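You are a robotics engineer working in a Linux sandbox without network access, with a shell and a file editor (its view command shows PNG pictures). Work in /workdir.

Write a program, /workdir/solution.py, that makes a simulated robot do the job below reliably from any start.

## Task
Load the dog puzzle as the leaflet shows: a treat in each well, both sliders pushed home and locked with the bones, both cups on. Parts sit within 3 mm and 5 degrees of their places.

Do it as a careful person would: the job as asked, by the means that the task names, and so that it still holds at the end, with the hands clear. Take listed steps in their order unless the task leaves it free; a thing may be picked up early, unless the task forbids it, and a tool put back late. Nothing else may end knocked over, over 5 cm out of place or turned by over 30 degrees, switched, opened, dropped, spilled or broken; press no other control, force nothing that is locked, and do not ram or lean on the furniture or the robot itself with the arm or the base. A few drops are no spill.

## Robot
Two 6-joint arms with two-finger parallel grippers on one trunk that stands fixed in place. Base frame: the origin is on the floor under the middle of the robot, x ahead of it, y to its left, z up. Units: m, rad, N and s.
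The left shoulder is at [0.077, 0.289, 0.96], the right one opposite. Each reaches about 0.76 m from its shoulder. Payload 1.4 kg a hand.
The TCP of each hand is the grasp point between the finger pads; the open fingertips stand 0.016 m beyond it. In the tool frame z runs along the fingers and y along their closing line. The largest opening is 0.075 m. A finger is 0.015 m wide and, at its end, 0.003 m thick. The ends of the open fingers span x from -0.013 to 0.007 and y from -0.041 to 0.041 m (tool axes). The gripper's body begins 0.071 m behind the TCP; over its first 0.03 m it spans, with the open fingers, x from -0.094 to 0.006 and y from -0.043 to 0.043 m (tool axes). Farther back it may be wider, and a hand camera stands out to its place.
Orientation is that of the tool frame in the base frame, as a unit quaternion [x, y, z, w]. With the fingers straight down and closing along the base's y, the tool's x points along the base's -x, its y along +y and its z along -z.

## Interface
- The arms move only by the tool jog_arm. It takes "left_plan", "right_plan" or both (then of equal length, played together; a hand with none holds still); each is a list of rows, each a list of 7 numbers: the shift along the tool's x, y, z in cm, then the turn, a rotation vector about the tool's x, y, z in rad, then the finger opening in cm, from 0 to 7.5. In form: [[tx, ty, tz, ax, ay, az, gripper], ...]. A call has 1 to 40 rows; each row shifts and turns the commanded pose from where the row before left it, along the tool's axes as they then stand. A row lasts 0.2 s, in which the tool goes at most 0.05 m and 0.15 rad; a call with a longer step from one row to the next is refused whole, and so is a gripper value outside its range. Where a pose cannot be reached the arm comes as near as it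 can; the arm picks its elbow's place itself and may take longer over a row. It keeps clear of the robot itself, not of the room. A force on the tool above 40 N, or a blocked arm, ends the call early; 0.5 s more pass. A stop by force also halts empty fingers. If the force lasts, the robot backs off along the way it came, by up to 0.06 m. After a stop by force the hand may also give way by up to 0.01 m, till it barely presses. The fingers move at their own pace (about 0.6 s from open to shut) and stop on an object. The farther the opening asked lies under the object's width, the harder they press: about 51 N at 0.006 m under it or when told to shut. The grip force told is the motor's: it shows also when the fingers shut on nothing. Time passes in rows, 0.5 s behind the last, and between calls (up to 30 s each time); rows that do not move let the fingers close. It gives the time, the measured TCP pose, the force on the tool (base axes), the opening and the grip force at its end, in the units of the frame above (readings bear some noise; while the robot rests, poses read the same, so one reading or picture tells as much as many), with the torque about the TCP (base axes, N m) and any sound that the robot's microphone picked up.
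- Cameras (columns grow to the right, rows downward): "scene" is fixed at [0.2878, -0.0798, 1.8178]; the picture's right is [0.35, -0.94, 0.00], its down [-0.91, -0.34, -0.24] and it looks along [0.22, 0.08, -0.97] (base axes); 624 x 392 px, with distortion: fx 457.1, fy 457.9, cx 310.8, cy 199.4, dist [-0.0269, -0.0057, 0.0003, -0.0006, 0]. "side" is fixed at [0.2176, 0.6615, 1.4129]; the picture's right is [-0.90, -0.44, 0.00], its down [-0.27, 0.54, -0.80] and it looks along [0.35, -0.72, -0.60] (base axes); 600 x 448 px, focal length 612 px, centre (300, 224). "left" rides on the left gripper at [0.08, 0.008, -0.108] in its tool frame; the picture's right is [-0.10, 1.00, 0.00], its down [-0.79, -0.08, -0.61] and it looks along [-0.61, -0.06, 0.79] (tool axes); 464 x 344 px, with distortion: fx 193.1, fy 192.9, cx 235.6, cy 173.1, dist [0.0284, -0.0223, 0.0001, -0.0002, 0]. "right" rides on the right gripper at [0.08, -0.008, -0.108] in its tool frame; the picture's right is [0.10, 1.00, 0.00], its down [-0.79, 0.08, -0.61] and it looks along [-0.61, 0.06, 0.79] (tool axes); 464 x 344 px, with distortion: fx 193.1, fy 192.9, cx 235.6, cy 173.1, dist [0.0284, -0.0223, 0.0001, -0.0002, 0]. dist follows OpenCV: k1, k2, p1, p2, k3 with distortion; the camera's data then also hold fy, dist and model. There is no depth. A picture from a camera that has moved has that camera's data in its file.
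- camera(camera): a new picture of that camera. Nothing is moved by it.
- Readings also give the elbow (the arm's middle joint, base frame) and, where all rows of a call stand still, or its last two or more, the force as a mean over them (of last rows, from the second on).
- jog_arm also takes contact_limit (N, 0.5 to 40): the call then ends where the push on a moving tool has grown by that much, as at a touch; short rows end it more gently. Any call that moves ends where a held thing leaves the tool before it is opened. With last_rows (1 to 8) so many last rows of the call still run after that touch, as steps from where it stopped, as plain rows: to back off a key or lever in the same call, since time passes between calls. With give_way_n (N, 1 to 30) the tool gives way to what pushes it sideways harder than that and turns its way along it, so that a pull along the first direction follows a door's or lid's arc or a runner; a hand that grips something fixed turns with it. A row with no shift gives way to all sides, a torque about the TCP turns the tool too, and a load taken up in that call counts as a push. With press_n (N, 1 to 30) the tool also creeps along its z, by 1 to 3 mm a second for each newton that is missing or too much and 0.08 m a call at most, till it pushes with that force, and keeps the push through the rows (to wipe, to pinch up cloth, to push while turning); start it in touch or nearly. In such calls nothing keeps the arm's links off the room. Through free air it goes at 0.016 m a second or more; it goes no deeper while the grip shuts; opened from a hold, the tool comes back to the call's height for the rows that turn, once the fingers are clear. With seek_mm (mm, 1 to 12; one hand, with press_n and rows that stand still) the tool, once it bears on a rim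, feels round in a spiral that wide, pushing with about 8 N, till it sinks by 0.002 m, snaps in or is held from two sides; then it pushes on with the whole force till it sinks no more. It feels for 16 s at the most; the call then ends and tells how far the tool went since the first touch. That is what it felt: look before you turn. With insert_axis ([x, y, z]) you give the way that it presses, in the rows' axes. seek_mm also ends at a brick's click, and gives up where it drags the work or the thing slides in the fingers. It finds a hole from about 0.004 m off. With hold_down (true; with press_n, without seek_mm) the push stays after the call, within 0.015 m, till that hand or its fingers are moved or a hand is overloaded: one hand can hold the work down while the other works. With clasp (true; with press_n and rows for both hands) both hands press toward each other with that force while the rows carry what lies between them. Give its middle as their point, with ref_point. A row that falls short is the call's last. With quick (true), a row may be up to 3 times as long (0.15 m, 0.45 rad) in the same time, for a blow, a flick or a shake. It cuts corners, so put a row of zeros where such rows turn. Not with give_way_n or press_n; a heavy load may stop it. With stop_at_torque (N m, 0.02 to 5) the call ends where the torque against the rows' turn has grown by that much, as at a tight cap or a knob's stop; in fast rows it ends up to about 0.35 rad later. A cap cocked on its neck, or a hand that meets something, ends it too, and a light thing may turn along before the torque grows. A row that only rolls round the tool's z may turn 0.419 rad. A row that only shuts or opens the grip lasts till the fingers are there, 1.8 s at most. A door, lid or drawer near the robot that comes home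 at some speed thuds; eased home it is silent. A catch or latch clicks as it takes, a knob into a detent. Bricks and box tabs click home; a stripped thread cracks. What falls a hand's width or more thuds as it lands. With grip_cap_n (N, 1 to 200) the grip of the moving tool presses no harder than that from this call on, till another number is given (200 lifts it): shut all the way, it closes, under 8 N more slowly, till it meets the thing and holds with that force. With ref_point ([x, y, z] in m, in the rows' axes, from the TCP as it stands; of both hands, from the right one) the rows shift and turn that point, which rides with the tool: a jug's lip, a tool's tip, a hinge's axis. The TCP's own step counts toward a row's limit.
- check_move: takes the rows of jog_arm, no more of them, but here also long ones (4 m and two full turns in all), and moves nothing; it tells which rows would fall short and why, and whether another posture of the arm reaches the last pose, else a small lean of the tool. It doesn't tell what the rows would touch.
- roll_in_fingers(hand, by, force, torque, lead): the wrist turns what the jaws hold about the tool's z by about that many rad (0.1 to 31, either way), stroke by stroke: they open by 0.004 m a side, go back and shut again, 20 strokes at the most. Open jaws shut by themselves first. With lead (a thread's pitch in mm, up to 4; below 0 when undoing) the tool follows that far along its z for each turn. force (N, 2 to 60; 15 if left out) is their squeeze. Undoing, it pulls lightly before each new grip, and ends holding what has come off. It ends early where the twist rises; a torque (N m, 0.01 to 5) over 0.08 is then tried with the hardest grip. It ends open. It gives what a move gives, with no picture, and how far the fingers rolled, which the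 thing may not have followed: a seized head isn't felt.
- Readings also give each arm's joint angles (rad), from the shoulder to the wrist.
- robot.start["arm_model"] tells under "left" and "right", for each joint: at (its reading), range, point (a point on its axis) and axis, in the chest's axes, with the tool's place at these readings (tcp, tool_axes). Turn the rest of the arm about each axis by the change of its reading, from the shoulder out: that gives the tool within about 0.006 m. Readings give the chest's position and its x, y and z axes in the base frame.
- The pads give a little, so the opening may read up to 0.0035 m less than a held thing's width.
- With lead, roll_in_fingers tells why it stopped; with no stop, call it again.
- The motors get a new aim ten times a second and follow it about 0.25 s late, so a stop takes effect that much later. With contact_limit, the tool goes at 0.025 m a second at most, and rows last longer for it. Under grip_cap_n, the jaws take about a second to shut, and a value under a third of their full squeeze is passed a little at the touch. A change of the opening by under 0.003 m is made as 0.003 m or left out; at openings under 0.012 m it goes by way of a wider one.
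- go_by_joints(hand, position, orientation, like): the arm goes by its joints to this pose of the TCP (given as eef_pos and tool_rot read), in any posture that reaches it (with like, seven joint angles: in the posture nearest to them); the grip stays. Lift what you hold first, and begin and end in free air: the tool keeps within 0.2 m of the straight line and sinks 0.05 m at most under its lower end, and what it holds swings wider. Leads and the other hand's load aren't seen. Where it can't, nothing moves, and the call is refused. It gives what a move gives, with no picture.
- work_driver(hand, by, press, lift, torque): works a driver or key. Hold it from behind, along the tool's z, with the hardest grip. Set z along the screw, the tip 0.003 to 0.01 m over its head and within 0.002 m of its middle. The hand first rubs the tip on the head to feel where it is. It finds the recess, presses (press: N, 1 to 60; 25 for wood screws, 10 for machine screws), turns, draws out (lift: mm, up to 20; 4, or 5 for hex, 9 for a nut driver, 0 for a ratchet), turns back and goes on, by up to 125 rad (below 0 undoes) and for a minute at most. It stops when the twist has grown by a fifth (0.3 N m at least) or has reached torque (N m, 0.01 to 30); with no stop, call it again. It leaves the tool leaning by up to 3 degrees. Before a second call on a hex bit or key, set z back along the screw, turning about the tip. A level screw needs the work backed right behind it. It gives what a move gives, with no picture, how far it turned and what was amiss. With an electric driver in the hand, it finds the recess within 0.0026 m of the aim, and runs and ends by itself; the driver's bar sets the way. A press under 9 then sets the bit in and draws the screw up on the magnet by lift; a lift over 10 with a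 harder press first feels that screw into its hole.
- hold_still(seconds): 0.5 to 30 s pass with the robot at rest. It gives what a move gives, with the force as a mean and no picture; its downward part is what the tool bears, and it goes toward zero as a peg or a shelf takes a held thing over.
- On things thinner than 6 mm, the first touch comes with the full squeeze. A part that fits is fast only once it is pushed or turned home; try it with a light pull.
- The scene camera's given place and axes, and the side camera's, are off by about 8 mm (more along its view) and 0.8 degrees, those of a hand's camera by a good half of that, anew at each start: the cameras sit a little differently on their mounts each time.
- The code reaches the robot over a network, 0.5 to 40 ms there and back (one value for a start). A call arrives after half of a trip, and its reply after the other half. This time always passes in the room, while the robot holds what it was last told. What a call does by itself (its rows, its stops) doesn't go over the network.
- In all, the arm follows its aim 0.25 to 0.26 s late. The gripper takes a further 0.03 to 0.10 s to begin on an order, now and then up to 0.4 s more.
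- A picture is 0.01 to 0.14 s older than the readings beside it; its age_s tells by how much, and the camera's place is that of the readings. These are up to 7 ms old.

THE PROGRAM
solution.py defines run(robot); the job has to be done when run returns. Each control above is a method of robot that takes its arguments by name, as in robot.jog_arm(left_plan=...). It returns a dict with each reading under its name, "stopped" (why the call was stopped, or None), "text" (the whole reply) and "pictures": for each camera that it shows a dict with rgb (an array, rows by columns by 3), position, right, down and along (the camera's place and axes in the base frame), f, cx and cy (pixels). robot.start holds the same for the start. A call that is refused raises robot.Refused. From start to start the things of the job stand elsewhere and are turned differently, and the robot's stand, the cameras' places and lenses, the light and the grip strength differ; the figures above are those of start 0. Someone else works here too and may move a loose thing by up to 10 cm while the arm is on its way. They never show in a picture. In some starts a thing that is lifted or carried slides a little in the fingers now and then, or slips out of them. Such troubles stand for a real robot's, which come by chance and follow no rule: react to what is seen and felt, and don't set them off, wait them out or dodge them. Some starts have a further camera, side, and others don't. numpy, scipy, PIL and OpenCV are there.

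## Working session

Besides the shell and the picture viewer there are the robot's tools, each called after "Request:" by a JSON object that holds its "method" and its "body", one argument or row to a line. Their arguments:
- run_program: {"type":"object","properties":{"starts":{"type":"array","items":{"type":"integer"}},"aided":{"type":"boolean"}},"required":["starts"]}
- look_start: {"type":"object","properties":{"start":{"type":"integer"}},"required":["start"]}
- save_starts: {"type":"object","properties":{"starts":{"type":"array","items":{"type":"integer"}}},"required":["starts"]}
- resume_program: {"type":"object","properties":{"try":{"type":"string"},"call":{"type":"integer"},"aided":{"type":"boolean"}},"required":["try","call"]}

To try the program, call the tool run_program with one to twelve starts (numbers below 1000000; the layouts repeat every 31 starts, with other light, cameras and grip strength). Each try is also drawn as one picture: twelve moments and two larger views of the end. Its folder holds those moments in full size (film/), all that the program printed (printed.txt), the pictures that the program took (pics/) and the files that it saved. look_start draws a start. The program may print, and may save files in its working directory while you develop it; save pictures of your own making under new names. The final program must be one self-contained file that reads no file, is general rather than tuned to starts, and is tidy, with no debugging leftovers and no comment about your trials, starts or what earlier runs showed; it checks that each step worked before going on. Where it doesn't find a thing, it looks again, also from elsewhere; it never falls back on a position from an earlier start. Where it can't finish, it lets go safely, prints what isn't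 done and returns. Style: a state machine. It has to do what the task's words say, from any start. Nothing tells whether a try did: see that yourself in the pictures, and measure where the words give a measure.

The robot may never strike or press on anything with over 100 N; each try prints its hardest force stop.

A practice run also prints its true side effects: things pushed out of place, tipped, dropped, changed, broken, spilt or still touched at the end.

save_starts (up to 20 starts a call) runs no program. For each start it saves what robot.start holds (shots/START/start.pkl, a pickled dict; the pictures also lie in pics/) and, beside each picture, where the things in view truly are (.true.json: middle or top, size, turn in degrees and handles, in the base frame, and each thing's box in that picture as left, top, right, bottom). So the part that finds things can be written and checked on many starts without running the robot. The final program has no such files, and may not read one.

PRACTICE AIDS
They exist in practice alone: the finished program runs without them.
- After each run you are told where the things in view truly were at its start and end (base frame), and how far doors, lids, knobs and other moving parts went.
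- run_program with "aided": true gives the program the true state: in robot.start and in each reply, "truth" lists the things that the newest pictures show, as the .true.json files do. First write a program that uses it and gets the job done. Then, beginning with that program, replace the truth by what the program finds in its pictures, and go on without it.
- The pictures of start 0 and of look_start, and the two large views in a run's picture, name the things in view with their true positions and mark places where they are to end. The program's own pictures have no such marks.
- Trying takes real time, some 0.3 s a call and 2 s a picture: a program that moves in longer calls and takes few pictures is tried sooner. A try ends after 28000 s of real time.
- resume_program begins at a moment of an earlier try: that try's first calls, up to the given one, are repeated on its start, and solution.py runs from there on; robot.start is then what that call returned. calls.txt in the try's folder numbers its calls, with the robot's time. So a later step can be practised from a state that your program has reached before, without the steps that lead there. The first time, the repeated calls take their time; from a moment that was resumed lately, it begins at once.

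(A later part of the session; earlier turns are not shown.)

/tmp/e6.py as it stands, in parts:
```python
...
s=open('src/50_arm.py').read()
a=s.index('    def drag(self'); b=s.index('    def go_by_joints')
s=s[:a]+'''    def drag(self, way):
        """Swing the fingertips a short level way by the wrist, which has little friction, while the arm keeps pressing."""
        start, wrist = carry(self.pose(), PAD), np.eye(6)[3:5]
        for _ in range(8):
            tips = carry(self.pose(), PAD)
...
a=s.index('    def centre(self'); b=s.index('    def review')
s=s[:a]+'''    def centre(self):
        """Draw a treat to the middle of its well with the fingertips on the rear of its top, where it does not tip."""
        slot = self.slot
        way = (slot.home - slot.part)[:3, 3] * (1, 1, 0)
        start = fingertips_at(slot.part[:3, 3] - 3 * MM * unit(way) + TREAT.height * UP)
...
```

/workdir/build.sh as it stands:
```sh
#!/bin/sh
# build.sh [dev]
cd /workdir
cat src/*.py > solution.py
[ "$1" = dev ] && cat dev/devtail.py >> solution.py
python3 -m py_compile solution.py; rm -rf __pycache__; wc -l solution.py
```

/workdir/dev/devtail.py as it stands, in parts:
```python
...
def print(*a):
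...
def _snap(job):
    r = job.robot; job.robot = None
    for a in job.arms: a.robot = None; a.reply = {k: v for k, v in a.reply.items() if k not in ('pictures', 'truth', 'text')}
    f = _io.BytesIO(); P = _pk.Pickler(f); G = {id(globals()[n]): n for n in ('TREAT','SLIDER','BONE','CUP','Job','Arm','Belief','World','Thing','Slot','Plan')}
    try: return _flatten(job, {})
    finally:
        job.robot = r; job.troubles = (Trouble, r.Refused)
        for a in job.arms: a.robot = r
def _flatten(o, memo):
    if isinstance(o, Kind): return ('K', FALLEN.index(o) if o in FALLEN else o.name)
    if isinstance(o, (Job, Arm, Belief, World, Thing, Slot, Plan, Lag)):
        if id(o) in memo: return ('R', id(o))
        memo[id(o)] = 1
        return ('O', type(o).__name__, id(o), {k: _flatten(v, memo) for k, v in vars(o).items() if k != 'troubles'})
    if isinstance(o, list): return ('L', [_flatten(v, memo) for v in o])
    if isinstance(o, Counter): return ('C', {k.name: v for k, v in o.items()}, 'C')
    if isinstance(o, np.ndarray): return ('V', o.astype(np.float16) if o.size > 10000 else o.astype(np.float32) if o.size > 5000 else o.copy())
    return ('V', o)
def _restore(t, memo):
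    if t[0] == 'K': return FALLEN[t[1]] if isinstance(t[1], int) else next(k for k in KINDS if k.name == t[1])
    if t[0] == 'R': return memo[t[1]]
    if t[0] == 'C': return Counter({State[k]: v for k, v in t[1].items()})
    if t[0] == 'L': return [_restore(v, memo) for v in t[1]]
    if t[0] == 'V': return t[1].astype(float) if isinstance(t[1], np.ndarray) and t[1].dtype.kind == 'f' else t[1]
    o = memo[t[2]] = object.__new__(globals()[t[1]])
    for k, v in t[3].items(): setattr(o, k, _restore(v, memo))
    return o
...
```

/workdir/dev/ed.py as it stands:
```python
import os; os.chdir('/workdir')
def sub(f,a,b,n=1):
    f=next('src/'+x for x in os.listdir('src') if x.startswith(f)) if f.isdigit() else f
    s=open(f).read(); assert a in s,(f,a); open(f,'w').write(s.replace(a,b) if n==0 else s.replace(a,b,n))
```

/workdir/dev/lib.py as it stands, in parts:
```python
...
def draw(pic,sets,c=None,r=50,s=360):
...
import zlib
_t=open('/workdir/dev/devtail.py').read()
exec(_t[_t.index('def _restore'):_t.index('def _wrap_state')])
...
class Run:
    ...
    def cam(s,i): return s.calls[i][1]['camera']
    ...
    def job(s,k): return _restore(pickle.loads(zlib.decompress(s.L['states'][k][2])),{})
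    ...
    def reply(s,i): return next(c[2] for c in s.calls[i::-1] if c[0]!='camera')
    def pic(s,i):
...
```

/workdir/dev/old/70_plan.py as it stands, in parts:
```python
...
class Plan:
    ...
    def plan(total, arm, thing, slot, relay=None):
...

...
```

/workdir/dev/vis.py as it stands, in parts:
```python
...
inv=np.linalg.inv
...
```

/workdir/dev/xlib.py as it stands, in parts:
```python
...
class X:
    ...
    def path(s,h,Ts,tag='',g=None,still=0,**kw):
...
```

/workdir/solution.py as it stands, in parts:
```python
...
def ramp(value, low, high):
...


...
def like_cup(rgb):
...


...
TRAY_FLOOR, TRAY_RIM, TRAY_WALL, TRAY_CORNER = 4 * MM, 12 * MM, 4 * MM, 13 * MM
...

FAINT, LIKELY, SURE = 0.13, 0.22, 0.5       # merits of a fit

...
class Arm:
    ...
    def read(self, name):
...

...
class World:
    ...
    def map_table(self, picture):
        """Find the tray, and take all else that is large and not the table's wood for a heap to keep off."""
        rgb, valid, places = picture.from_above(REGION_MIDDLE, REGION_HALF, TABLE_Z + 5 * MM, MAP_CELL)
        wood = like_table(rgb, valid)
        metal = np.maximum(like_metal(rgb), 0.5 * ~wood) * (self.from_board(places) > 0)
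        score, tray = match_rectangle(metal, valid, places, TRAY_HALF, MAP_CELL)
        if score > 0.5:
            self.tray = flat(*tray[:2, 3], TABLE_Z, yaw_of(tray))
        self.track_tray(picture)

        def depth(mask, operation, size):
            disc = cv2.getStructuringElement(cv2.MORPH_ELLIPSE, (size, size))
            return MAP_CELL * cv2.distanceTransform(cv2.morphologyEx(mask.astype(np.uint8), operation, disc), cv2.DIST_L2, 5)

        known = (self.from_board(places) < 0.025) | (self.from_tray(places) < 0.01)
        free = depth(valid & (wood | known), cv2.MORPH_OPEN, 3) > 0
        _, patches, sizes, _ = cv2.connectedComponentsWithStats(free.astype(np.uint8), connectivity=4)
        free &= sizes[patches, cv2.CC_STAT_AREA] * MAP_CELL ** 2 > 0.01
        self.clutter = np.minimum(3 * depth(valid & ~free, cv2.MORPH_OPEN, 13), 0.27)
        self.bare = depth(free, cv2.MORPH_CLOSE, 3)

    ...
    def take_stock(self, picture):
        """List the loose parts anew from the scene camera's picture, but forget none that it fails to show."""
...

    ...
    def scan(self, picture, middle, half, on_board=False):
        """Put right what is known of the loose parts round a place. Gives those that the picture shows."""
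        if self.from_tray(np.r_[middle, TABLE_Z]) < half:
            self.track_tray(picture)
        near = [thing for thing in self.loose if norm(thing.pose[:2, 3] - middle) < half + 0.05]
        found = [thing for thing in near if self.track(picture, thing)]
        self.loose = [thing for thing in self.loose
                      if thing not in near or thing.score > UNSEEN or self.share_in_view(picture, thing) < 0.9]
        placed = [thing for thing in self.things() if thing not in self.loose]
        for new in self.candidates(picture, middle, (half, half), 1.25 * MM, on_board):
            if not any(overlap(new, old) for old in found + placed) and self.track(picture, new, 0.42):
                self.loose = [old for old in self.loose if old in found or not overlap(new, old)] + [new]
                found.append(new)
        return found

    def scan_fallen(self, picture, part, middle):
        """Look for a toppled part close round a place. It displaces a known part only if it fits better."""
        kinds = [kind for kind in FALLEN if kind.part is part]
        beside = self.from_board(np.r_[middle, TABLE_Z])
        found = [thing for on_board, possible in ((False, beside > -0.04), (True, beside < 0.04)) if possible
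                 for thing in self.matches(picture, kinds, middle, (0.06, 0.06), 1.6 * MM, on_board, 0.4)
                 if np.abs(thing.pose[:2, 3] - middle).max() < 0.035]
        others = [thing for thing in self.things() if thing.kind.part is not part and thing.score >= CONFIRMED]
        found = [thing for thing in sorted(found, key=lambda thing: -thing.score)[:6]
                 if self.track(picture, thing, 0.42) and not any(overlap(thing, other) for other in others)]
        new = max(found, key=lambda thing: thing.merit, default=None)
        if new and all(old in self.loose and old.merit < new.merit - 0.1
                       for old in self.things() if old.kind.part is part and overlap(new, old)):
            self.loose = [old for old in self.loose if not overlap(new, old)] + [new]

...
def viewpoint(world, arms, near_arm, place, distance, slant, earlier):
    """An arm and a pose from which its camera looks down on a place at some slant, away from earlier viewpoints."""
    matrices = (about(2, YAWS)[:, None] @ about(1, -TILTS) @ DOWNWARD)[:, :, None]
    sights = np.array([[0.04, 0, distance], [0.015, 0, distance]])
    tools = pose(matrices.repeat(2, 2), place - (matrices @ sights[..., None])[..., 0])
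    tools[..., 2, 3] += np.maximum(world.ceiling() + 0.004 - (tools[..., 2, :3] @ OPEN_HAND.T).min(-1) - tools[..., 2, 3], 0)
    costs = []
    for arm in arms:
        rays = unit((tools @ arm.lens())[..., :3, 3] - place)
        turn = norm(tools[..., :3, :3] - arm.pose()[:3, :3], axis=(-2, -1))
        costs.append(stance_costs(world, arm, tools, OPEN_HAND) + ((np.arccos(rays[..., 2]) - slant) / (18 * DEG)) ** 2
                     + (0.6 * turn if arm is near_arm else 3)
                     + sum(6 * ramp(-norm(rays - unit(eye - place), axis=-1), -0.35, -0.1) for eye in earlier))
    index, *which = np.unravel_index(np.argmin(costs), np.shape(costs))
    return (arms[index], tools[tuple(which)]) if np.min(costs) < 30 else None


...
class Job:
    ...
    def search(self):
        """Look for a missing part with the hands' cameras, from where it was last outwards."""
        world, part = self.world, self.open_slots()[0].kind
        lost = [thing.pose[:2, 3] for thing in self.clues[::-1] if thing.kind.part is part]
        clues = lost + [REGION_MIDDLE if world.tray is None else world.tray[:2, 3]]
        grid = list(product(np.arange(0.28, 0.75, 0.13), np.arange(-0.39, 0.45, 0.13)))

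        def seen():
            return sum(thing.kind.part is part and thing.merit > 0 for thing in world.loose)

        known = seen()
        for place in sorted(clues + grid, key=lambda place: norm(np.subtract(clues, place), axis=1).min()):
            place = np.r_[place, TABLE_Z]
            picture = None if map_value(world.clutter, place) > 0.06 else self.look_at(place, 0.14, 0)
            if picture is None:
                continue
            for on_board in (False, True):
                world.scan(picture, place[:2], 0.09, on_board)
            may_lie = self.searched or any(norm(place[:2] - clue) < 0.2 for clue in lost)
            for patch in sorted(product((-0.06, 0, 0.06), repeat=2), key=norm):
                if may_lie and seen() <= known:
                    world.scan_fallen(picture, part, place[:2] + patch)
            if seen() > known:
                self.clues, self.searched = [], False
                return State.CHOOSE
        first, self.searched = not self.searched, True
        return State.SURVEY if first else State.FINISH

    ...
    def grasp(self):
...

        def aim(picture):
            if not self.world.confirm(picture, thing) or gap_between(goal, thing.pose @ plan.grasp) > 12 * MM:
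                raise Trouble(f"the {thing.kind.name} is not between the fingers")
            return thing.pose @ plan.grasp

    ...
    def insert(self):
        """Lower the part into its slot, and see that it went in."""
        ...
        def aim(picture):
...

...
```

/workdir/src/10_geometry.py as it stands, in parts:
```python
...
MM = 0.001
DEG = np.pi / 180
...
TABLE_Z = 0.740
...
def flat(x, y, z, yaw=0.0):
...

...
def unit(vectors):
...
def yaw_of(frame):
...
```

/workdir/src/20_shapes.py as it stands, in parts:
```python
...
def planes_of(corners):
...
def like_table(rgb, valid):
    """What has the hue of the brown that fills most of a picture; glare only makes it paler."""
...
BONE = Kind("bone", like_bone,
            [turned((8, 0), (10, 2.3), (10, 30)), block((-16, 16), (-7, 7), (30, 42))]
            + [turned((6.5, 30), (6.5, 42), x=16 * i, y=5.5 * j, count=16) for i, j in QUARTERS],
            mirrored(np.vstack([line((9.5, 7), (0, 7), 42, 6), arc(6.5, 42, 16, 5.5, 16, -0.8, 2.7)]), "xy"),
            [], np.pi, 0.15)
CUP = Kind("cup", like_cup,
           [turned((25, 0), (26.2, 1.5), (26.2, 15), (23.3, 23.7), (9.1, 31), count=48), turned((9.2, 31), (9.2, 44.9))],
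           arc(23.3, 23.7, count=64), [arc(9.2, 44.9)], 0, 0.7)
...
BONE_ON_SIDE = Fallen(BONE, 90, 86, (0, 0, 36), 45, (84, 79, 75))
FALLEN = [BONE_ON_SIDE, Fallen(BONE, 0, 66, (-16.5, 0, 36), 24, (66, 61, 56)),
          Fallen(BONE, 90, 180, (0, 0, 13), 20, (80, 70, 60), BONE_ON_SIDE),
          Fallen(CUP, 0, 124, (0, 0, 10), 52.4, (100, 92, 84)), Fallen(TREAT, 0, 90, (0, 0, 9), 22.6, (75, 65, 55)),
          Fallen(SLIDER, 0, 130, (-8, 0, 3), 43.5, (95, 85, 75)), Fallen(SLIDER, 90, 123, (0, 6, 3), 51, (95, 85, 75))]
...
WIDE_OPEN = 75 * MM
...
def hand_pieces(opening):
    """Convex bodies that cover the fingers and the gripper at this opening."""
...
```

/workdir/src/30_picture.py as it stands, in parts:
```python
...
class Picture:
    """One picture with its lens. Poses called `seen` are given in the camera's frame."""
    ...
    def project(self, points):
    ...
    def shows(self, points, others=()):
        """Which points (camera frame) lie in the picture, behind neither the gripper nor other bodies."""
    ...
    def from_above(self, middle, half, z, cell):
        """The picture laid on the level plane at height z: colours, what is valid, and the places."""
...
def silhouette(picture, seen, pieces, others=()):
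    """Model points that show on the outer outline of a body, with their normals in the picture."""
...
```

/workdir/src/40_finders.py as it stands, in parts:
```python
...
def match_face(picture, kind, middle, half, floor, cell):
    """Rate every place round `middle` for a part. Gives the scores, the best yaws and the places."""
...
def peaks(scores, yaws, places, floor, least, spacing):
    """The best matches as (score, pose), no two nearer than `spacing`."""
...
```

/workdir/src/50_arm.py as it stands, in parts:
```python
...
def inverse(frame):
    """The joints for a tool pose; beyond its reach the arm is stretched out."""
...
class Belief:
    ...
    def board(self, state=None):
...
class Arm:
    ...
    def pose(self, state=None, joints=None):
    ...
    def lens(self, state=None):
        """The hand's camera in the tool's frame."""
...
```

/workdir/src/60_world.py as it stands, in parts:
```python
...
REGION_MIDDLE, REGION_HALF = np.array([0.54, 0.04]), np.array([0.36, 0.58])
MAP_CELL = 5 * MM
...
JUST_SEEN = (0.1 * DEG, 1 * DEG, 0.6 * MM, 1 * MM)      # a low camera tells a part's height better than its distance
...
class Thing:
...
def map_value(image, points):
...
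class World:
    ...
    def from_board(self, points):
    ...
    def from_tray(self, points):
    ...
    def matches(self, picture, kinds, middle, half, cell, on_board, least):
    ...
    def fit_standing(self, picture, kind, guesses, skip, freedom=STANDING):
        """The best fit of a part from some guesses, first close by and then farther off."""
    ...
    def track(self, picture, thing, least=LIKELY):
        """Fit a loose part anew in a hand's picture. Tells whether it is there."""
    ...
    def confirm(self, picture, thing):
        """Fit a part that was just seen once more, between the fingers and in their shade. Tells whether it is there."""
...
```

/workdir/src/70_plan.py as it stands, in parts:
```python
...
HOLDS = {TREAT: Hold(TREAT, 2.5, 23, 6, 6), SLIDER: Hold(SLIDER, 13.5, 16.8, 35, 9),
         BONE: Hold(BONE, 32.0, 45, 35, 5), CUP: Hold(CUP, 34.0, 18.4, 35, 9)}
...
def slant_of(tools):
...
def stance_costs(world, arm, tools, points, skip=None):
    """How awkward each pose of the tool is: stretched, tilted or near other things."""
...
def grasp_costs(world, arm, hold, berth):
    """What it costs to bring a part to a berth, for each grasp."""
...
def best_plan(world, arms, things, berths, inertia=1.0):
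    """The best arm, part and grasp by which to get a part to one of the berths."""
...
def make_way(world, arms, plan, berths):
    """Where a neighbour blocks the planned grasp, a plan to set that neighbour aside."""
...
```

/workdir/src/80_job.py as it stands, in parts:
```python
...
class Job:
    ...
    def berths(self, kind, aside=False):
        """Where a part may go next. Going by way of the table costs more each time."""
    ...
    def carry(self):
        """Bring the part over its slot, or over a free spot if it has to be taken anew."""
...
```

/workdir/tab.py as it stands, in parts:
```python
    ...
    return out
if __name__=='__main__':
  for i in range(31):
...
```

```bash
cd /workdir/dev; cat > h1.py <<'EOF'
from lib import *
R=Run(sys.argv[1]); ims=[]
for k in map(int,sys.argv[2:]):
    j=R.job(k); w=j.world; i=max(i for i in R.idx if i<R.L['states'][k][0] and R.cam(i)=='scene'); p=R.pic(i)
    rgb,valid,places=p.from_above(REGION_MIDDLE,REGION_HALF,TABLE_Z+5*MM,MAP_CELL)
    im=np.clip(rgb,0,255).astype(np.uint8); ov=im.copy(); ov[w.clutter>0]=(0,0,255); ov[w.clutter>=.02]=(255,0,255); ov[w.clutter>.06]=(255,0,0)
    im=cv2.addWeighted(im,.7,ov,.3,0)[40:170,60:]
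    ims.append(cv2.resize(im,None,fx=4,fy=4,interpolation=cv2.INTER_CUBIC))
    for q in [(.711,-.21),(.725,-.138),(.67,-.138)]: print(k,q,map_value(w.clutter,np.array(q)))
    print([(round(s,2),(pl[:2,3]*1000).round()) for s,pl in peaks(*match_face(p,CUP,REGION_MIDDLE,REGION_HALF,TABLE_Z+2*MM,1.6*MM),TABLE_Z,.3,.04)])
cv2.imwrite('/workdir/v/a.png',np.hstack(ims)[...,::-1])
EOF
grep -E "CHOOSE" ../runs/031_start1023/log.txt | head -2; python3 h1.py 031_start1023 3 153
```

```text
[3] call 37 t=88 CHOOSE
[10] call 56 t=128 CHOOSE
3 (0.711, -0.21) 0.07794189453125
3 (0.725, -0.138) 0.0
3 (0.67, -0.138) 0.0
[(0.64, array([612., -77.])), (0.57, array([ 710., -213.]))]
153 (0.711, -0.21) 0.07794189453125
153 (0.725, -0.138) 0.0
153 (0.67, -0.138) 0.0
[(0.7, array([471.,  94.])), (0.56, array([ 710., -214.]))]
```

View /workdir/v/a.png

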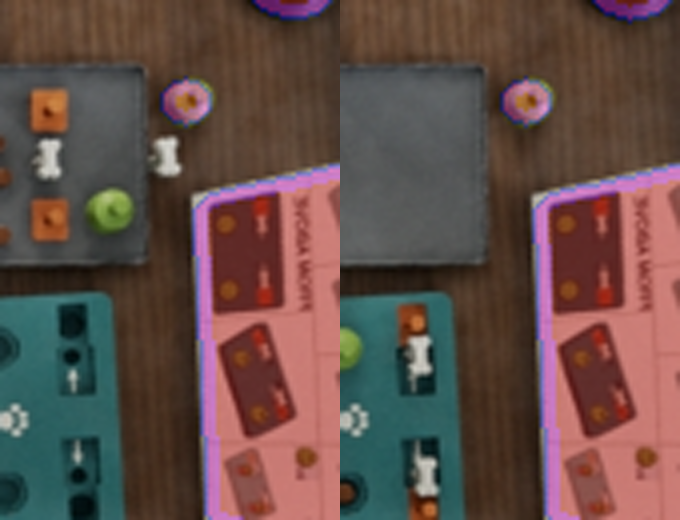

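```bash
cd /workdir/dev; cat > h2.py <<'EOF'
from lib import *
rows=[]
for d in sorted(sum((glob.glob('/workdir/runs/'+p+'_*') for p in ('024','025','027','031')),[])):
    try: R=Run(os.path.basename(d)); k=next(k for k,s in enumerate(R.L['states']) if s[1]=='choose')
    except Exception as e: continue
    w=R.job(k).world; i=max(i for i in R.idx if i<R.L['states'][k][0] and R.cam(i)=='scene'); p=R.pic(i)
    rgb,valid,places=p.from_above(REGION_MIDDLE,REGION_HALF,TABLE_Z+5*MM,MAP_CELL)
    known=(w.from_board(places)<0.025)|(w.from_tray(places)<0.01)
    free=cv2.morphologyEx((valid&(like_table(rgb,valid)|known)).astype(np.uint8),cv2.MORPH_OPEN,cv2.getStructuringElement(2,(3,3)))>0
    m=(valid&~free).astype(np.uint8)
    def fits(c,r):
        near=norm(places[...,:2]-c,axis=-1)<r
        return max([s for s in range(3,31,2) if (cv2.morphologyEx(m,cv2.MORPH_OPEN,cv2.getStructuringElement(2,(s,s)))[near]).any()],default=0)
    T=R.calls[i][2]['truth']; tray=next(t for t in T if 'tray' in t['name'])
    cups=[fits(np.array(t['centre'][:2]),.012) for t in T if 'cup' in t['name'] and t['centre'][2]<.764]
    n,l,st,c=cv2.connectedComponentsWithStats((w.clutter>0).astype(np.uint8))
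    print(os.path.basename(d)[4:],'cup',cups,'heaps',[(int(places[int(c[a][1]),int(c[a][0]),0]*100),int(places[int(c[a][1]),int(c[a][0]),1]*100),int(w.clutter[l==a].max()/3*2000)) for a in range(1,n) if w.clutter[l==a].max()<.2]) if cups else None
EOF
python3 h2.py
cat > h3.py <<'EOF'
from lib import *
R=Run('031_start1023'); k=next(k for k,s in enumerate(R.L['states']) if s[1]=='choose' and sum(x.done for x in R.job(k).world.slots)==7)
for fixed in (0,1):
  for yaw in (-19,161):
    j=R.job(k); w=j.world; w.loose=[t for t in w.loose if t.kind is not BONE]
    if fixed:
        n,l,st,c=cv2.connectedComponentsWithStats((w.clutter>0).astype(np.uint8)); w.clutter[l==map_value(l,np.array((.711,-.21)))]=0; w.loose.append(Thing(CUP,flat(.711,-.212,TABLE_Z)))
    t=Thing(BONE_ON_SIDE,flat(.725,-.139,TABLE_Z,yaw*DEG)); w.loose.append(t); b=j.berths(t.kind); p=best_plan(w,j.arms,[t],b); T=t.pose@p.grasp
    q=make_way(w,j.arms,p,b)
    print('fixed',fixed,'yaw',yaw,'cost',round(p.cost,1),p.arm.side,'slant',round(slant_of(T)/DEG),'w',p.width,'make_way',round(q.cost,1),q.thing.kind.name,[round(float(stance_costs(w,a,t.pose@HOLDS[t.kind].grasps,HOLDS[t.kind].taking,t).min()),1) for a in j.arms])
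EOF
python3 h3.py
```

```text
fixed 0 yaw -19 cost 49.7 right slant 54 w 0.049 make_way 42.2 cup [inf, 15.9]
fixed 0 yaw 161 cost 15.4 right slant 54 w 0.045 make_way 15.4 fallen bone [inf, 3.4]
fixed 1 yaw -19 cost 48.2 right slant 54 w 0.049 make_way 42.1 cup [inf, 21.3]
fixed 1 yaw 161 cost 15.4 right slant 54 w 0.045 make_way 15.4 fallen bone [inf, 3.5]Traceback (most recent call last):
  File "/workdir/dev/h2.py", line 14, in <module>
    T=R.calls[i][2]['truth']; tray=next(t for t in T if 'tray' in t['name'])
                                   ~~~~^^^^^^^^^^^^^^^^^^^^^^^^^^^^^^^^^^^^^
StopIteration
```

```bash
cd /workdir/dev; sed -i "s/; tray=next(t for t in T if 'tray' in t\['name'\])//" h2.py; python3 h2.py; cat > h4.py <<'EOF'
from lib import *
import json
R=Run('031_start1023'); k=next(k for k,s in enumerate(R.L['states']) if s[1]=='choose' and sum(x.done for x in R.job(k).world.slots)==7)
fs=sorted(glob.glob('/workdir/runs/029_start1023/pics/*.png'),key=lambda f:int(os.path.basename(f).split('_')[0]))
place=np.array([.725,-.139,.75]); ims=[]
def load(f):
    d=json.load(open(f[:-3]+'json')); d['rgb']=cv2.imread(f)[...,::-1].copy(); p=Picture(d); j=R.job(k); a=j.arms['right' in f]
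    a.joints=inverse(inv(a.base)@p.told@inv(a.mount)); p.camera=a.pose()@a.lens(); p.blockers=[planes_of(x)@a.lens() for x in hand_pieces(WIDE_OPEN)]; p.board=j.belief.board()
    j.world.loose=[t for t in j.world.loose if t.kind is not BONE]
    return p,j
if __name__=='__main__':
  for f in fs[-85:]:
    if 'scene' in f: print(os.path.basename(f)); continue
    p,j=load(f); q=carry(inv(p.camera),place[None])
    if not p.shows(q)[0] or norm(q)>.33: continue
    w=j.world; m=w.matches(p,[x for x in FALLEN if x.part is BONE],place[:2],(.06,.06),1.6*MM,False,.3); out=[]
    for t in sorted(m,key=lambda t:-t.score)[:2]:
        s=t.score; w.track(p,t,0); out.append(f'F{FALLEN.index(t.kind)} s{s:.2f} m{t.merit:.2f} {(t.pose[:2,3]*1000).round()} y{yaw_of(t.pose)/DEG:.0f}')
    print(os.path.basename(f),f'd{norm(q):.2f}',out); ims.append(draw(p,[],p.project(q)[0],50,240))
  cv2.imwrite('/workdir/v/a.png',np.hstack(ims[:6])[...,::-1])
EOF
python3 h4.py; grep -n "" ../runs/029_start1023/calls.txt | awk '$2>900 && $2<1030 {printf "%s:%s ", $2, $4}' | cut -c1-1500
```

```text
start124 cup [11] heaps [(84, -38, 119), (34, 56, 79)]
start125 cup [11] heaps [(81, -37, 129), (55, 52, 127)]
start127 cup [11] heaps [(34, 59, 101), (20, 60, 79)]
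start129 cup [11] heaps [(82, -34, 131), (52, 52, 85)]
start133 cup [11] heaps [(80, -48, 123), (58, 42, 109)]
start135 cup [11] heaps []
start136 cup [9] heaps [(81, -41, 111), (23, 60, 85)]
start142 cup [11] heaps [(82, -29, 129)]
start144 cup [11] heaps [(83, -35, 71)]
start152 cup [11] heaps [(82, -38, 127)]
start175 cup [11] heaps [(84, -38, 129), (57, 49, 99)]
start1023 cup [13] heaps [(84, -39, 129), (71, -21, 61)]
437_right.png d0.22 ['F0 s0.39 m0.15 [ 697. -145.] y-20', 'F1 s0.31 m0.08 [728. -88.] y-87']
440_right.png d0.20 ['F0 s0.40 m0.30 [ 770. -114.] y97', 'F0 s0.37 m0.13 [ 682. -127.] y92']
448_right.png d0.28 ['F0 s0.47 m0.40 [ 725. -140.] y-20', 'F2 s0.42 m0.08 [ 672. -124.] y98']
450_right.png d0.30 ['F0 s0.70 m0.68 [ 722. -140.] y-20', 'F1 s0.39 m0.13 [ 722. -134.] y-0']
452_right.png d0.31 ['F0 s0.73 m0.71 [ 723. -138.] y-19', 'F0 s0.43 m0.42 [725. -76.] y89']
456_right.png d0.29 ['F0 s0.49 m0.50 [ 723. -140.] y-20', 'F2 s0.40 m0.18 [ 690. -121.] y94']
458_right.png d0.28 ['F0 s0.45 m0.40 [ 721. -136.] y-20', 'F1 s0.35 m0.10 [ 688. -126.] y165']
461_right.png d0.27 []
465_right.png d0.29 ['F0 s0.51 m0.43 [ 724. -137.] y-19', 'F1 s0.37 m0.07 [ 679. -107.] y159']
476_right.png d0.15 ['F0 s0.43 m0.12 [ 732. -128.] y80', 'F1 s0.33 m0.07 [ 726. -117.] y163']
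478_right.png d0.31 ['F0 s0.65 m0.66 [ 722. -142.] y-20', 'F1 s0.37 m0.11 [ 722. -141.] y-12']
480_right.png d0.31 ['F0 s0.71 m0.69 [ 722. -138.] y-19', 'F1 s0.38 m0.11 [ 722. -137.] y-13']
483_right.png d0.29 ['F0 s0.46 m0.45 [ 723. -140.] y-19', 'F2 s0.42 m0.15 [ 687. -119.] y106']
485_right.png d0.32 ['F0 s0.72 m0.74 [ 721. -138.] y-20', 'F1 s0.54 m0.37 [ 719. -142.] y-33']
494_right.png d0.33 ['F0 s0.50 m0.47 [ 724. -138.] y-22', 'F0 s0.31 m0.15 [ 676. -174.] y-66']
497_right.png d0.29 ['F0 s0.62 m0.58 [ 722. -139.] y-20', 'F1 s0.31 m0.12 [ 723. -138.] y-16']
556_scene.png
560_right.png d0.15 ['F0 s0.42 m0.14 [ 733. -125.] y88', 'F0 s0.33 m0.08 [ 792. -121.] y-28']
562_right.png d0.31 ['F0 s0.69 m0.70 [ 722. -142.] y-20', 'F1 s0.40 m0.12 [ 722. -142.] y-17']
564_right.png d0.31 ['F0 s0.71 m0.67 [ 722. -138.] y-20', 'F2 s0.41 m0.14 [ 724. -124.] y4']
570_right.png d0.29 ['F0 s0.46 m0.46 [ 723. -139.] y-20', 'F2 s0.42 m0.16 [ 690. -121.] y93']
578_right.png d0.33 ['F0 s0.47 m0.43 [ 723. -137.] y-21', 'F0 s0.31 m0.12 [ 759. -202.] y109']
584_right.png d0.29 ['F0 s0.62 m0.61 [ 723. -139.] y-20', 'F0 s0.34 m0.11 [736. -82.] y152']
900.1:jog_arm 900.9:jog_arm 903.4:jog_arm 903.4:camera 904.7:jog_arm 910.3:jog_arm 910.3:camera 913.1:jog_arm 915.0:jog_arm 916.0:jog_arm 918.1:jog_arm 927.9:jog_arm 929.4:hold_still 929.4:camera 942.1:jog_arm 942.1:camera 944.5:jog_arm 944.5:camera 951.8:jog_arm 953.3:hold_still 953.3:camera 961.1:jog_arm 961.1:camera 967.8:jog_arm 969.3:hold_still 969.3:camera 975.4:jog_arm 975.4:camera 981.8:jog_arm 983.3:hold_still 983.3:camera 990.3:jog_arm 991.8:hold_still 991.8:camera 998.2:jog_arm 998.2:camera 1004.8:jog_arm 1004.8:camera 1011.4:jog_arm 1011.4:camera 1018.3:jog_arm 1026.8:jog_arm 1027.8:jog_arm 1027.8:camera 
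```

View /workdir/v/a.png

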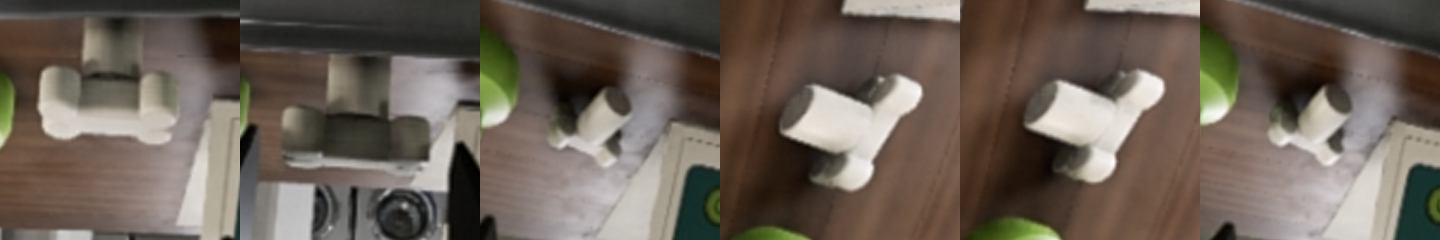

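```bash
cd /workdir/dev
cat > h5.py <<'EOF'
from h4 import *
ims=[]
for n in (437,440,476,560):
    f=next(f for f in fs if os.path.basename(f).startswith(str(n))); p,j=load(f); w=j.world
    t=Thing(BONE_ON_SIDE,flat(.723,-.139,TABLE_Z,-19.5*DEG)); w.loose.append(t); b=t.pose
    r=unit(p.camera[:3,3]-b[:3,3]); c=w.confirm(p,Thing(t.kind,b)); fit=w.fit_standing(p,t.kind,[b],t,JUST_SEEN); ok=w.track(p,t,0)
    print(n,'elev',round(np.degrees(np.arcsin(r[2]))),'cam',(p.camera[:3,3]*1000).round(),'confirm',c,round(fit.merit,2),'track',round(t.merit,2),((t.pose-b)[:3,3]*1000).round(1),round(yaw_of(t.pose)/DEG))
    s=inv(p.camera)@b; ims.append(draw(p,[p.project(carry(s,silhouette(p,s,t.kind.pieces)[0]))],None,60,300))
cv2.imwrite('/workdir/v/a.png',np.hstack(ims)[...,::-1])
j=R.job(k); w=j.world; w.loose=[t for t in w.loose if t.kind is not BONE]
n,l,st,c=cv2.connectedComponentsWithStats((w.clutter>0).astype(np.uint8)); w.clutter[l==map_value(l,np.array((.711,-.21)))]=0
for cup in (0,1):
  t=Thing(BONE_ON_SIDE,flat(.723,-.139,TABLE_Z,-19.5*DEG)); w.loose=[x for x in w.loose if x.kind is not BONE_ON_SIDE]+[t]+[Thing(CUP,flat(.711,-.212,TABLE_Z))]*cup
  H=HOLDS[t.kind]; a=j.arms[1]; S=stance_costs(w,a,t.pose@H.grasps,H.taking,t)+H.costs; B=j.berths(t.kind)
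  G=np.min([grasp_costs(w,a,H,b) for b in B if b.tipped is not None],0); G2=np.min([grasp_costs(w,a,H,b) for b in B if b.tipped is None],0)
  for y,ti in zip(*np.where(S<70)): print('cup',cup,'yaw',y*10,'tilt',-42+6*ti,'take',round(S[y,ti],1),'right',round(G[y,ti],1),'relay',round(G2[y,ti],1))
EOF
python3 h5.py
```

```text
437 elev 32 cam [ 530. -119.  859.] confirm False 0.05 track 0.08 [ 2.6 -7.5  0. ] -24
440 elev 21 cam [ 532. -128.  814.] confirm False 0.09 track 0.12 [ 7.9 -8.6  0. ] -25
476 elev 36 cam [ 596. -127.  832.] confirm True 0.51 track 0.48 [ 0.9 -0.3 -0. ] -20
560 elev 36 cam [ 597. -125.  832.] confirm True 0.52 track 0.45 [ 0.8  0.1 -0. ] -20
cup 0 yaw 10 tilt 54 take 28.5 right inf relay 18.4
cup 1 yaw 10 tilt 54 take 28.5 right inf relay 18.4
```

View /workdir/v/a.png

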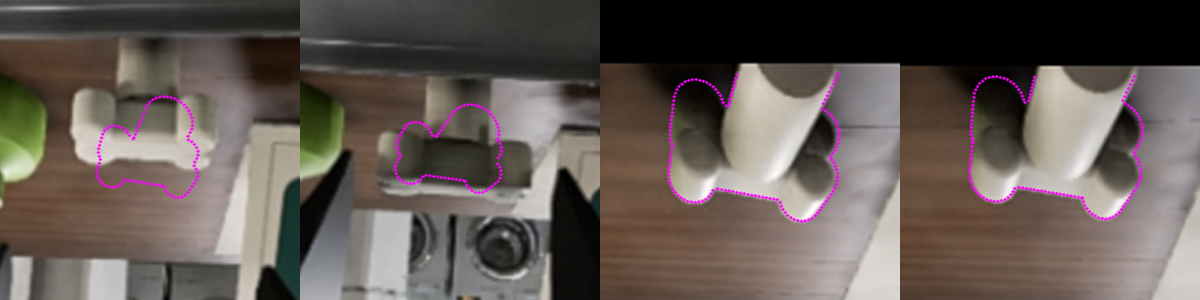

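```bash
cd /workdir; cat > /tmp/edit.py <<'EOF'
import sys; sys.path.insert(0,'/workdir/dev')
from ed import *
sub('60', '''        self.clutter = np.minimum(3 * depth(valid & ~free, cv2.MORPH_OPEN, 13), 0.27)
''', '''        heaps = depth(valid & ~free, cv2.MORPH_OPEN, 13)
        count, patches = cv2.connectedComponents((heaps > 0).astype(np.uint8))
        for patch in (patches == label for label in range(1, count)):
            if heaps[patch].max() < 1.7 * CUP.radius and like_cup(rgb[patch]).mean() > 0.5:
                heaps[patch] = 0        # a cup, widened by the slant of the view
        self.clutter = np.minimum(3 * heaps, 0.27)
''')
sub('60', '''    def scan_fallen(self, picture, part, middle):''', '''    def scan_fallen(self, picture, part, middle, least=STRONG):''')
sub('60', '''self.track(picture, thing, 0.42) and''', '''self.track(picture, thing, least) and''')
sub('60', '''self.track(picture, new, 0.42):''', '''self.track(picture, new, STRONG):''')
sub('30', '''FAINT, LIKELY, SURE = 0.13, 0.22, 0.5       # merits of a fit''', '''FAINT, LIKELY, STRONG, SURE = 0.13, 0.22, 0.42, 0.5     # merits of a fit''')
sub('70', '''        rays = unit((tools @ arm.lens())[..., :3, 3] - place)
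''', '''        cameras = tools @ arm.lens()
        rays = unit(cameras[..., :3, 3] - place)
        off_axis = np.arccos(np.clip(-(rays * cameras[..., :3, 2]).sum(-1), -1, 1))
''')
sub('70', '''                     + (0.6 * turn if arm is near_arm else 3)
''', '''                     + (0.6 * turn if arm is near_arm else 3) + 12 * ramp(off_axis, 33 * DEG, 42 * DEG)
''')
sub('80', '''            for patch in sorted(product((-0.06, 0, 0.06), repeat=2), key=norm):
                if may_lie and seen() <= known:
                    world.scan_fallen(picture, part, place[:2] + patch)
''', '''            regions = [(place[:2], STRONG)] * may_lie + [(clue, SURE) for clue in lost[:2]]
            for (middle, least), patch in product(regions, sorted(product((-0.06, 0, 0.06), repeat=2), key=norm)):
                if seen() <= known:
                    world.scan_fallen(picture, part, middle + patch, least)
''')
EOF
python3 /tmp/edit.py; cd dev; cat > h6.py <<'EOF'
from lib import *
import base64
exec(_t[_t.index('def _flatten'):_t.index('def _restore')]) if '_t' in dir() else None
t=open('/workdir/dev/devtail.py').read(); exec(t[t.index('def _flatten'):t.index('def _restore')])
R=Run('031_start1023'); k=next(k for k,s in enumerate(R.L['states']) if s[1]=='choose' and sum(x.done for x in R.job(k).world.slots)==7)
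j=R.job(k); w=j.world; i=[i for i in R.idx if R.cam(i)=='scene'][1]; p=R.pic(i); p.camera=j.scene_camera
w.map_table(p); print('clutter at cup',map_value(w.clutter,np.array((.711,-.21))),'grinder',map_value(w.clutter,np.array((.84,-.39))))
w.loose=[]; w.take_stock(p); print([(t.kind.name,round(t.score,2)) for t in w.loose])
w.loose=[Thing(CUP,flat(.711,-.212,TABLE_Z),.57),Thing(CUP,flat(.362,0,TABLE_Z),.8)]; j.arm=j.arms[1]; j.clues=[Thing(BONE,flat(.67,-.138,.78))]; j.plan=None; j.visits.clear()
for s in w.slots[6:8]: s.done='left' in s.name; s.part=s.home if s.done else None
for place in [(.67,-.138),(.67,-.26),(.54,-.13),(.41,0)]:
    a,T=viewpoint(w,j.arms,j.arm,np.r_[place,TABLE_Z],.14,0,()); c=T@a.lens(); r=unit(np.r_[place,TABLE_Z]-c[:3,3]); print(place,a.side,(c[:3,3]*1000).round(),'off',round(np.degrees(np.arccos(r@c[:3,2]))),'elev',round(np.degrees(np.arcsin(-r[2]))))
open('/tmp/resume.txt','w').write("\n_RESUME = ('search', %r)\n"%base64.b64encode(zlib.compress(pickle.dumps(_flatten(j,{})))).decode())
EOF
python3 h6.py; cd ..; sed -i 's/            for a in job.arms: a.robot = r$/            for a in job.arms: a.robot = r; a.reply = r.start; a.joints = a.aim = a.joints_read(); a.aim_known = False/' dev/devtail.py; ./build.sh dev; cat /tmp/resume.txt >> solution.py; awk '$2>905 && $2<930' runs/029_start1023/calls.txt
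```

```text
clutter at cup 0.0 grinder 0.17681399
[('slider', 0.95), ('slider', 0.93), ('bone', 0.78), ('bone', 0.76), ('cup', 0.64), ('cup', 0.57), ('treat', 0.78), ('treat', 0.69), ('treat', 0.69)]
(0.67, -0.138) right [ 498. -175.  921.] off 29 elev 46
(0.67, -0.26) right [ 495. -266.  930.] off 23 elev 47
(0.54, -0.13) right [ 534. -120.  993.] off 29 elev 87
(0.41, 0) right [399.   3. 993.] off 29 elev 87
2352 solution.py
417 910.3 s jog_arm
418 910.3 s camera
419 913.1 s jog_arm
420 915.0 s jog_arm
421 916.0 s jog_arm
422 918.1 s jog_arm
423 927.9 s jog_arm
424 929.4 s hold_still
425 929.4 s camera
```

```bash
cd /workdir; grep go_by runs/029_start1023/calls.txt; awk '$2>1010 && $2<1075 {printf "%s:%s:%s ", $1, $2, $4}' runs/029_start1023/calls.txt; ls runs/029_start1023/pics | grep png | awk -F_ '$1>425 && $1<480' | tr '\n' ' '
```

```text
1 0.7 s go_by_joints
3 5.6 s go_by_joints
70 150.7 s go_by_joints
396 827.6 s go_by_joints
450:1011.4:jog_arm 451:1011.4:camera 452:1018.3:jog_arm 453:1026.8:jog_arm 454:1027.8:jog_arm 455:1027.8:camera 456:1037.1:jog_arm 457:1037.1:camera 458:1043.4:jog_arm 459:1049.5:jog_arm 460:1051.0:hold_still 461:1051.0:camera 462:1056.5:jog_arm 463:1056.5:camera 464:1060.3:jog_arm 465:1067.9:jog_arm 466:1069.4:hold_still 467:1069.4:camera 428_left.png 433_left.png 437_right.png 440_right.png 448_right.png 450_right.png 452_right.png 456_right.png 458_right.png 461_right.png 465_right.png 468_right.png 476_right.png 478_right.png 
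```

```bash
cd /workdir; sed -n 386,400p runs/029_start1023/calls.txt | tr '\n' ';'
```

```text
386 806.9 s jog_arm;387 814.5 s jog_arm;388 816.0 s hold_still;389 816.0 s camera;390 819.0 s jog_arm;391 821.3 s jog_arm;392 821.3 s camera;393 822.9 s jog_arm;394 823.6 s jog_arm;395 826.9 s jog_arm;396 827.6 s go_by_joints;397 830.1 s jog_arm;398 831.6 s hold_still;399 831.6 s camera;400 851.4 s jog_arm;
```

Request:
{"method": "resume_program", "body": {
  "try": "029_start1023",
  "call": 395,
  "aided": true
}}

```text
start 1023: the program ran to its end; ended at 1703 s after 200 calls; force stops 0; side effects: none; picture: runs/032_start1023/film.png
truly, at the start (base frame, m): dog puzzle board middle [0.526, 0.186, 0.757], turned -93.0 degrees; liver treat middle [0.487, -0.042, 0.75], turned 102.0 degrees; liver treat middle [0.489, -0.114, 0.75], turned 125.0 degrees; liver treat middle [0.481, -0.156, 0.75], turned -90.0 degrees; liver treat middle [0.428, -0.023, 0.746], turned 163.0 degrees; puzzle slider middle [0.549, -0.062, 0.757], turned -90.0 degrees; puzzle cup middle [0.621, -0.07, 0.766], turned -90.0 degrees; locking bone middle [0.537, -0.13, 0.765], turned -90.0 degrees; puzzle slider middle [0.549, -0.198, 0.757], turned -90.0 degrees; puzzle cup middle [0.721, -0.206, 0.762], turned -168.0 degrees; locking bone middle [0.682, -0.132, 0.761], turned -96.0 degrees; puzzle parts tray middle [0.555, -0.13, 0.746], turned -90.0 degrees
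truly, at the end (base frame, m): dog puzzle board middle [0.526, 0.186, 0.757], turned -93.0 degrees; liver treat middle [0.482, 0.277, 0.766], turned 134.0 degrees; liver treat middle [0.578, 0.296, 0.755], turned -138.0 degrees; liver treat middle [0.566, 0.072, 0.755], turned -54.0 degrees; liver treat middle [0.475, 0.099, 0.766], turned 139.0 degrees; puzzle slider middle [0.565, 0.07, 0.777], turned -93.0 degrees; puzzle cup middle [0.37, -0.136, 0.762], turned -79.0 degrees; locking bone middle [0.575, 0.257, 0.77], turned 86.0 degrees; puzzle slider middle [0.578, 0.296, 0.777], turned 87.0 degrees; puzzle cup middle [0.721, -0.206, 0.762], turned -168.0 degrees; locking bone middle [0.735, -0.134, 0.751], turned -109.0 degrees; small yellow t-shirt middle [0.612, 0.541, 0.774], its own corners (two of the hem, then the upper outer ends) [[0.612, 0.472, 0.742], [0.612, 0.529, 0.741], [0.706, 0.57, 0.741], [0.53, 0.482, 0.745]], the middle of its top edge [0.617, 0.632, 0.741], 21% lying open
grasp ended early: the fallen bone is not between the fingers
grasp ended early: the fallen bone is not between the fingers
Not done: right bone, left cup, right cup
END truth BAD t1 t1 t0 t2 s0/0 s1/0 b1/-1 b147/-1!z0t0 c427/0!z-28t0 c258/0!z-28t0
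END cpu 350s clock 1702.8 calls 200 pics 74
```

```bash
cd /workdir; grep -E "^\[|plan|early|stopped|FALLEN|confirm|    to " runs/032_start1023/log.txt | sed 's/ call [0-9]*//' | cut -c1-130 | head -75 | tr '\n' '|' | tr -s ' '
```

```text
[0] t=0 SEARCH| FALLEN 0 [ 725.2 -140.7 740. ] yaw -19 m0.64|[1] t=862 CHOOSE| plan 37.7 right fallen bone [ 725.2 -140.7 740. ] tilt 54 yaw -9 w 49 |[2] t=862 APPROACH|[3] t=892 CHOOSE|[4] t=892 SEARCH|[5] t=1141 SURVEY|[6] t=1144 CHOOSE| plan 43.1 right cup [612. -76.8 744. ] tilt 35 yaw 20 w 18 ASIDE|[7] t=1144 APPROACH| plan 6.6 right cup [612.9 -75.4 744. ] tilt 35 yaw 20 w 18 ASIDE|[8] t=1159 GRASP| confirm cup [612.9 -75.4] ok 173 m0.64 n1 [ 0. -0.3 -0.1] tilt 0.0|[9] t=1165 LIFT|[10] t=1168 CARRY| to [ 360. -140. 740.]|[11] t=1174 SET_DOWN|[12] t=1179 RELEASE|[13] t=1182 CHOOSE| plan 40.9 right fallen bone [ 725.8 -140. 740. ] tilt 54 yaw -10 w 49 |[14] t=1182 APPROACH| plan 42.3 right fallen bone [ 726.2 -139.5 740. ] tilt 54 yaw -10 w 49 |[15] t=1193 GRASP| confirm fallen bone [ 726.2 -139.5] NO 53 m0.03 n6 [0. 0. 0.] tilt 0.0|grasp ended early: the fallen bone is not between the fingers|[16] t=1201 RECOVER|[17] t=1204 SURVEY|[18] t=1212 CHOOSE| plan 46.0 right fallen bone [ 726.2 -139.5 740. ] tilt 54 yaw -10 w 49 |[19] t=1212 APPROACH| plan 45.3 right fallen bone [ 726. -139.8 740. ] tilt 54 yaw -10 w 49 |[20] t=1229 GRASP| confirm fallen bone [ 726. -139.8] NO 48 m0.05 n6 [0. 0. 0.] tilt 0.0|grasp ended early: the fallen bone is not between the fingers|[21] t=1237 RECOVER|[22] t=1240 SURVEY|[23] t=1249 CHOOSE| plan 48.3 right fallen bone [ 726. -139.8 740. ] tilt 54 yaw -10 w 49 |[24] t=1249 APPROACH|[25] t=1266 CHOOSE|[26] t=1266 SEARCH|[27] t=1697 FINISH|
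```

```bash
cd /workdir/dev; sed -n '/^\[15\]/,/^\[16\]/p' ../runs/032_start1023/log.txt | cut -c1-170; cat > h7.py <<'EOF'
from lib import *
R=Run(sys.argv[1]); ims=[]
for k in map(int,sys.argv[2:]):
    i=next(i for i in R.idx if i>=R.L['states'][k][0]); p=R.pic(i); j=R.job(k); t=j.plan.thing; s=inv(p.camera)@t.pose
    ims.append(draw(p,[p.project(carry(s,silhouette(p,s,t.kind.pieces)[0]))],None,110,420)); print((p.camera[:3,3]*1000).round(), R.reply(i)['right_joint angles'])
cv2.imwrite('/workdir/v/a.png',np.hstack(ims)[...,::-1])
EOF
python3 h7.py 032_start1023 14 15 20
```

```text
[15] call 104 t=1193 GRASP
    grip 65.0 -> 64.9 F 0.1
    move r to [ 731.1 -143.   755.8] err [ 1.2 -0.4  2.1] 0.29deg F [-1.9, -0.8, 1.0] op 64.9
    pic 106 no board
    confirm fallen bone [ 726.2 -139.5] NO 53 m0.03 n6 [0. 0. 0.] tilt 0.0
grasp ended early: the fallen bone is not between the fingers
[16] call 107 t=1201 RECOVER
[ 597. -124.  832.] [0.312, 1.211, 0.0, 0.749, 0.147, 1.962, 0.342]
[ 597. -126.  757.] [0.309, 1.443, 0.0, 0.572, 0.162, 1.95, 0.34]
[ 598. -125.  757.] [0.309, 1.447, 0.0, 0.562, 0.166, 1.955, 0.342]
```

View /workdir/v/a.png

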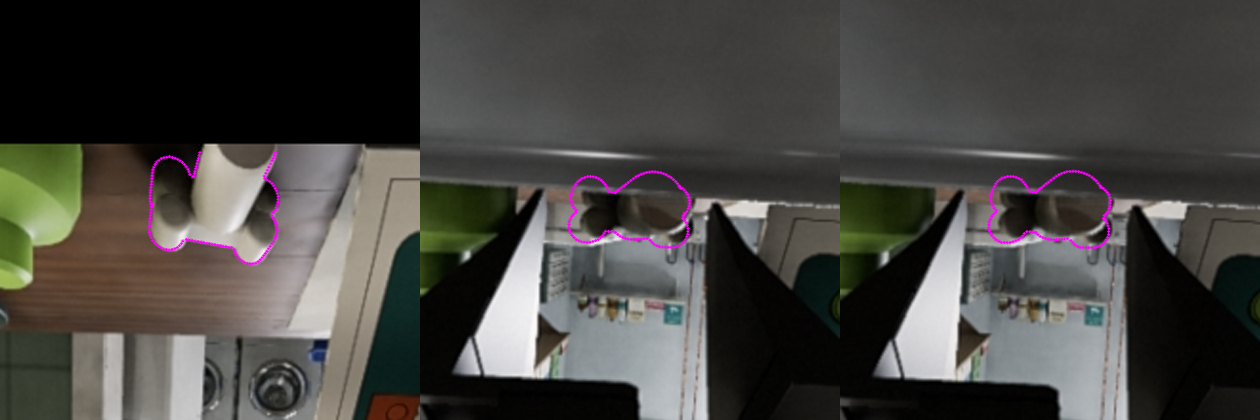

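```bash
cd /workdir; cat > /tmp/edit.py <<'EOF'
import sys; sys.path.insert(0,'/workdir/dev')
from ed import *
sub('80', '''        def aim(picture):
            if not self.world.confirm(picture, thing) or''', '''        def aim(picture):
            if picture.camera[2, 3] < TABLE_Z + TRAY_RIM + 15 * MM:
                return goal         # too low to see over the tray's rim; the fingers' opening will tell
            if not self.world.confirm(picture, thing) or''')
EOF
python3 /tmp/edit.py; cd dev; sed -i 's/Thing(CUP,flat(.362,0,TABLE_Z),.8)/Thing(CUP,flat(.612,-.076,TABLE_Z+.004),.8)/' h6.py; python3 h6.py >/dev/null; cd ..; ./build.sh dev; cat /tmp/resume.txt >> solution.py
```

```text
2354 solution.py
```

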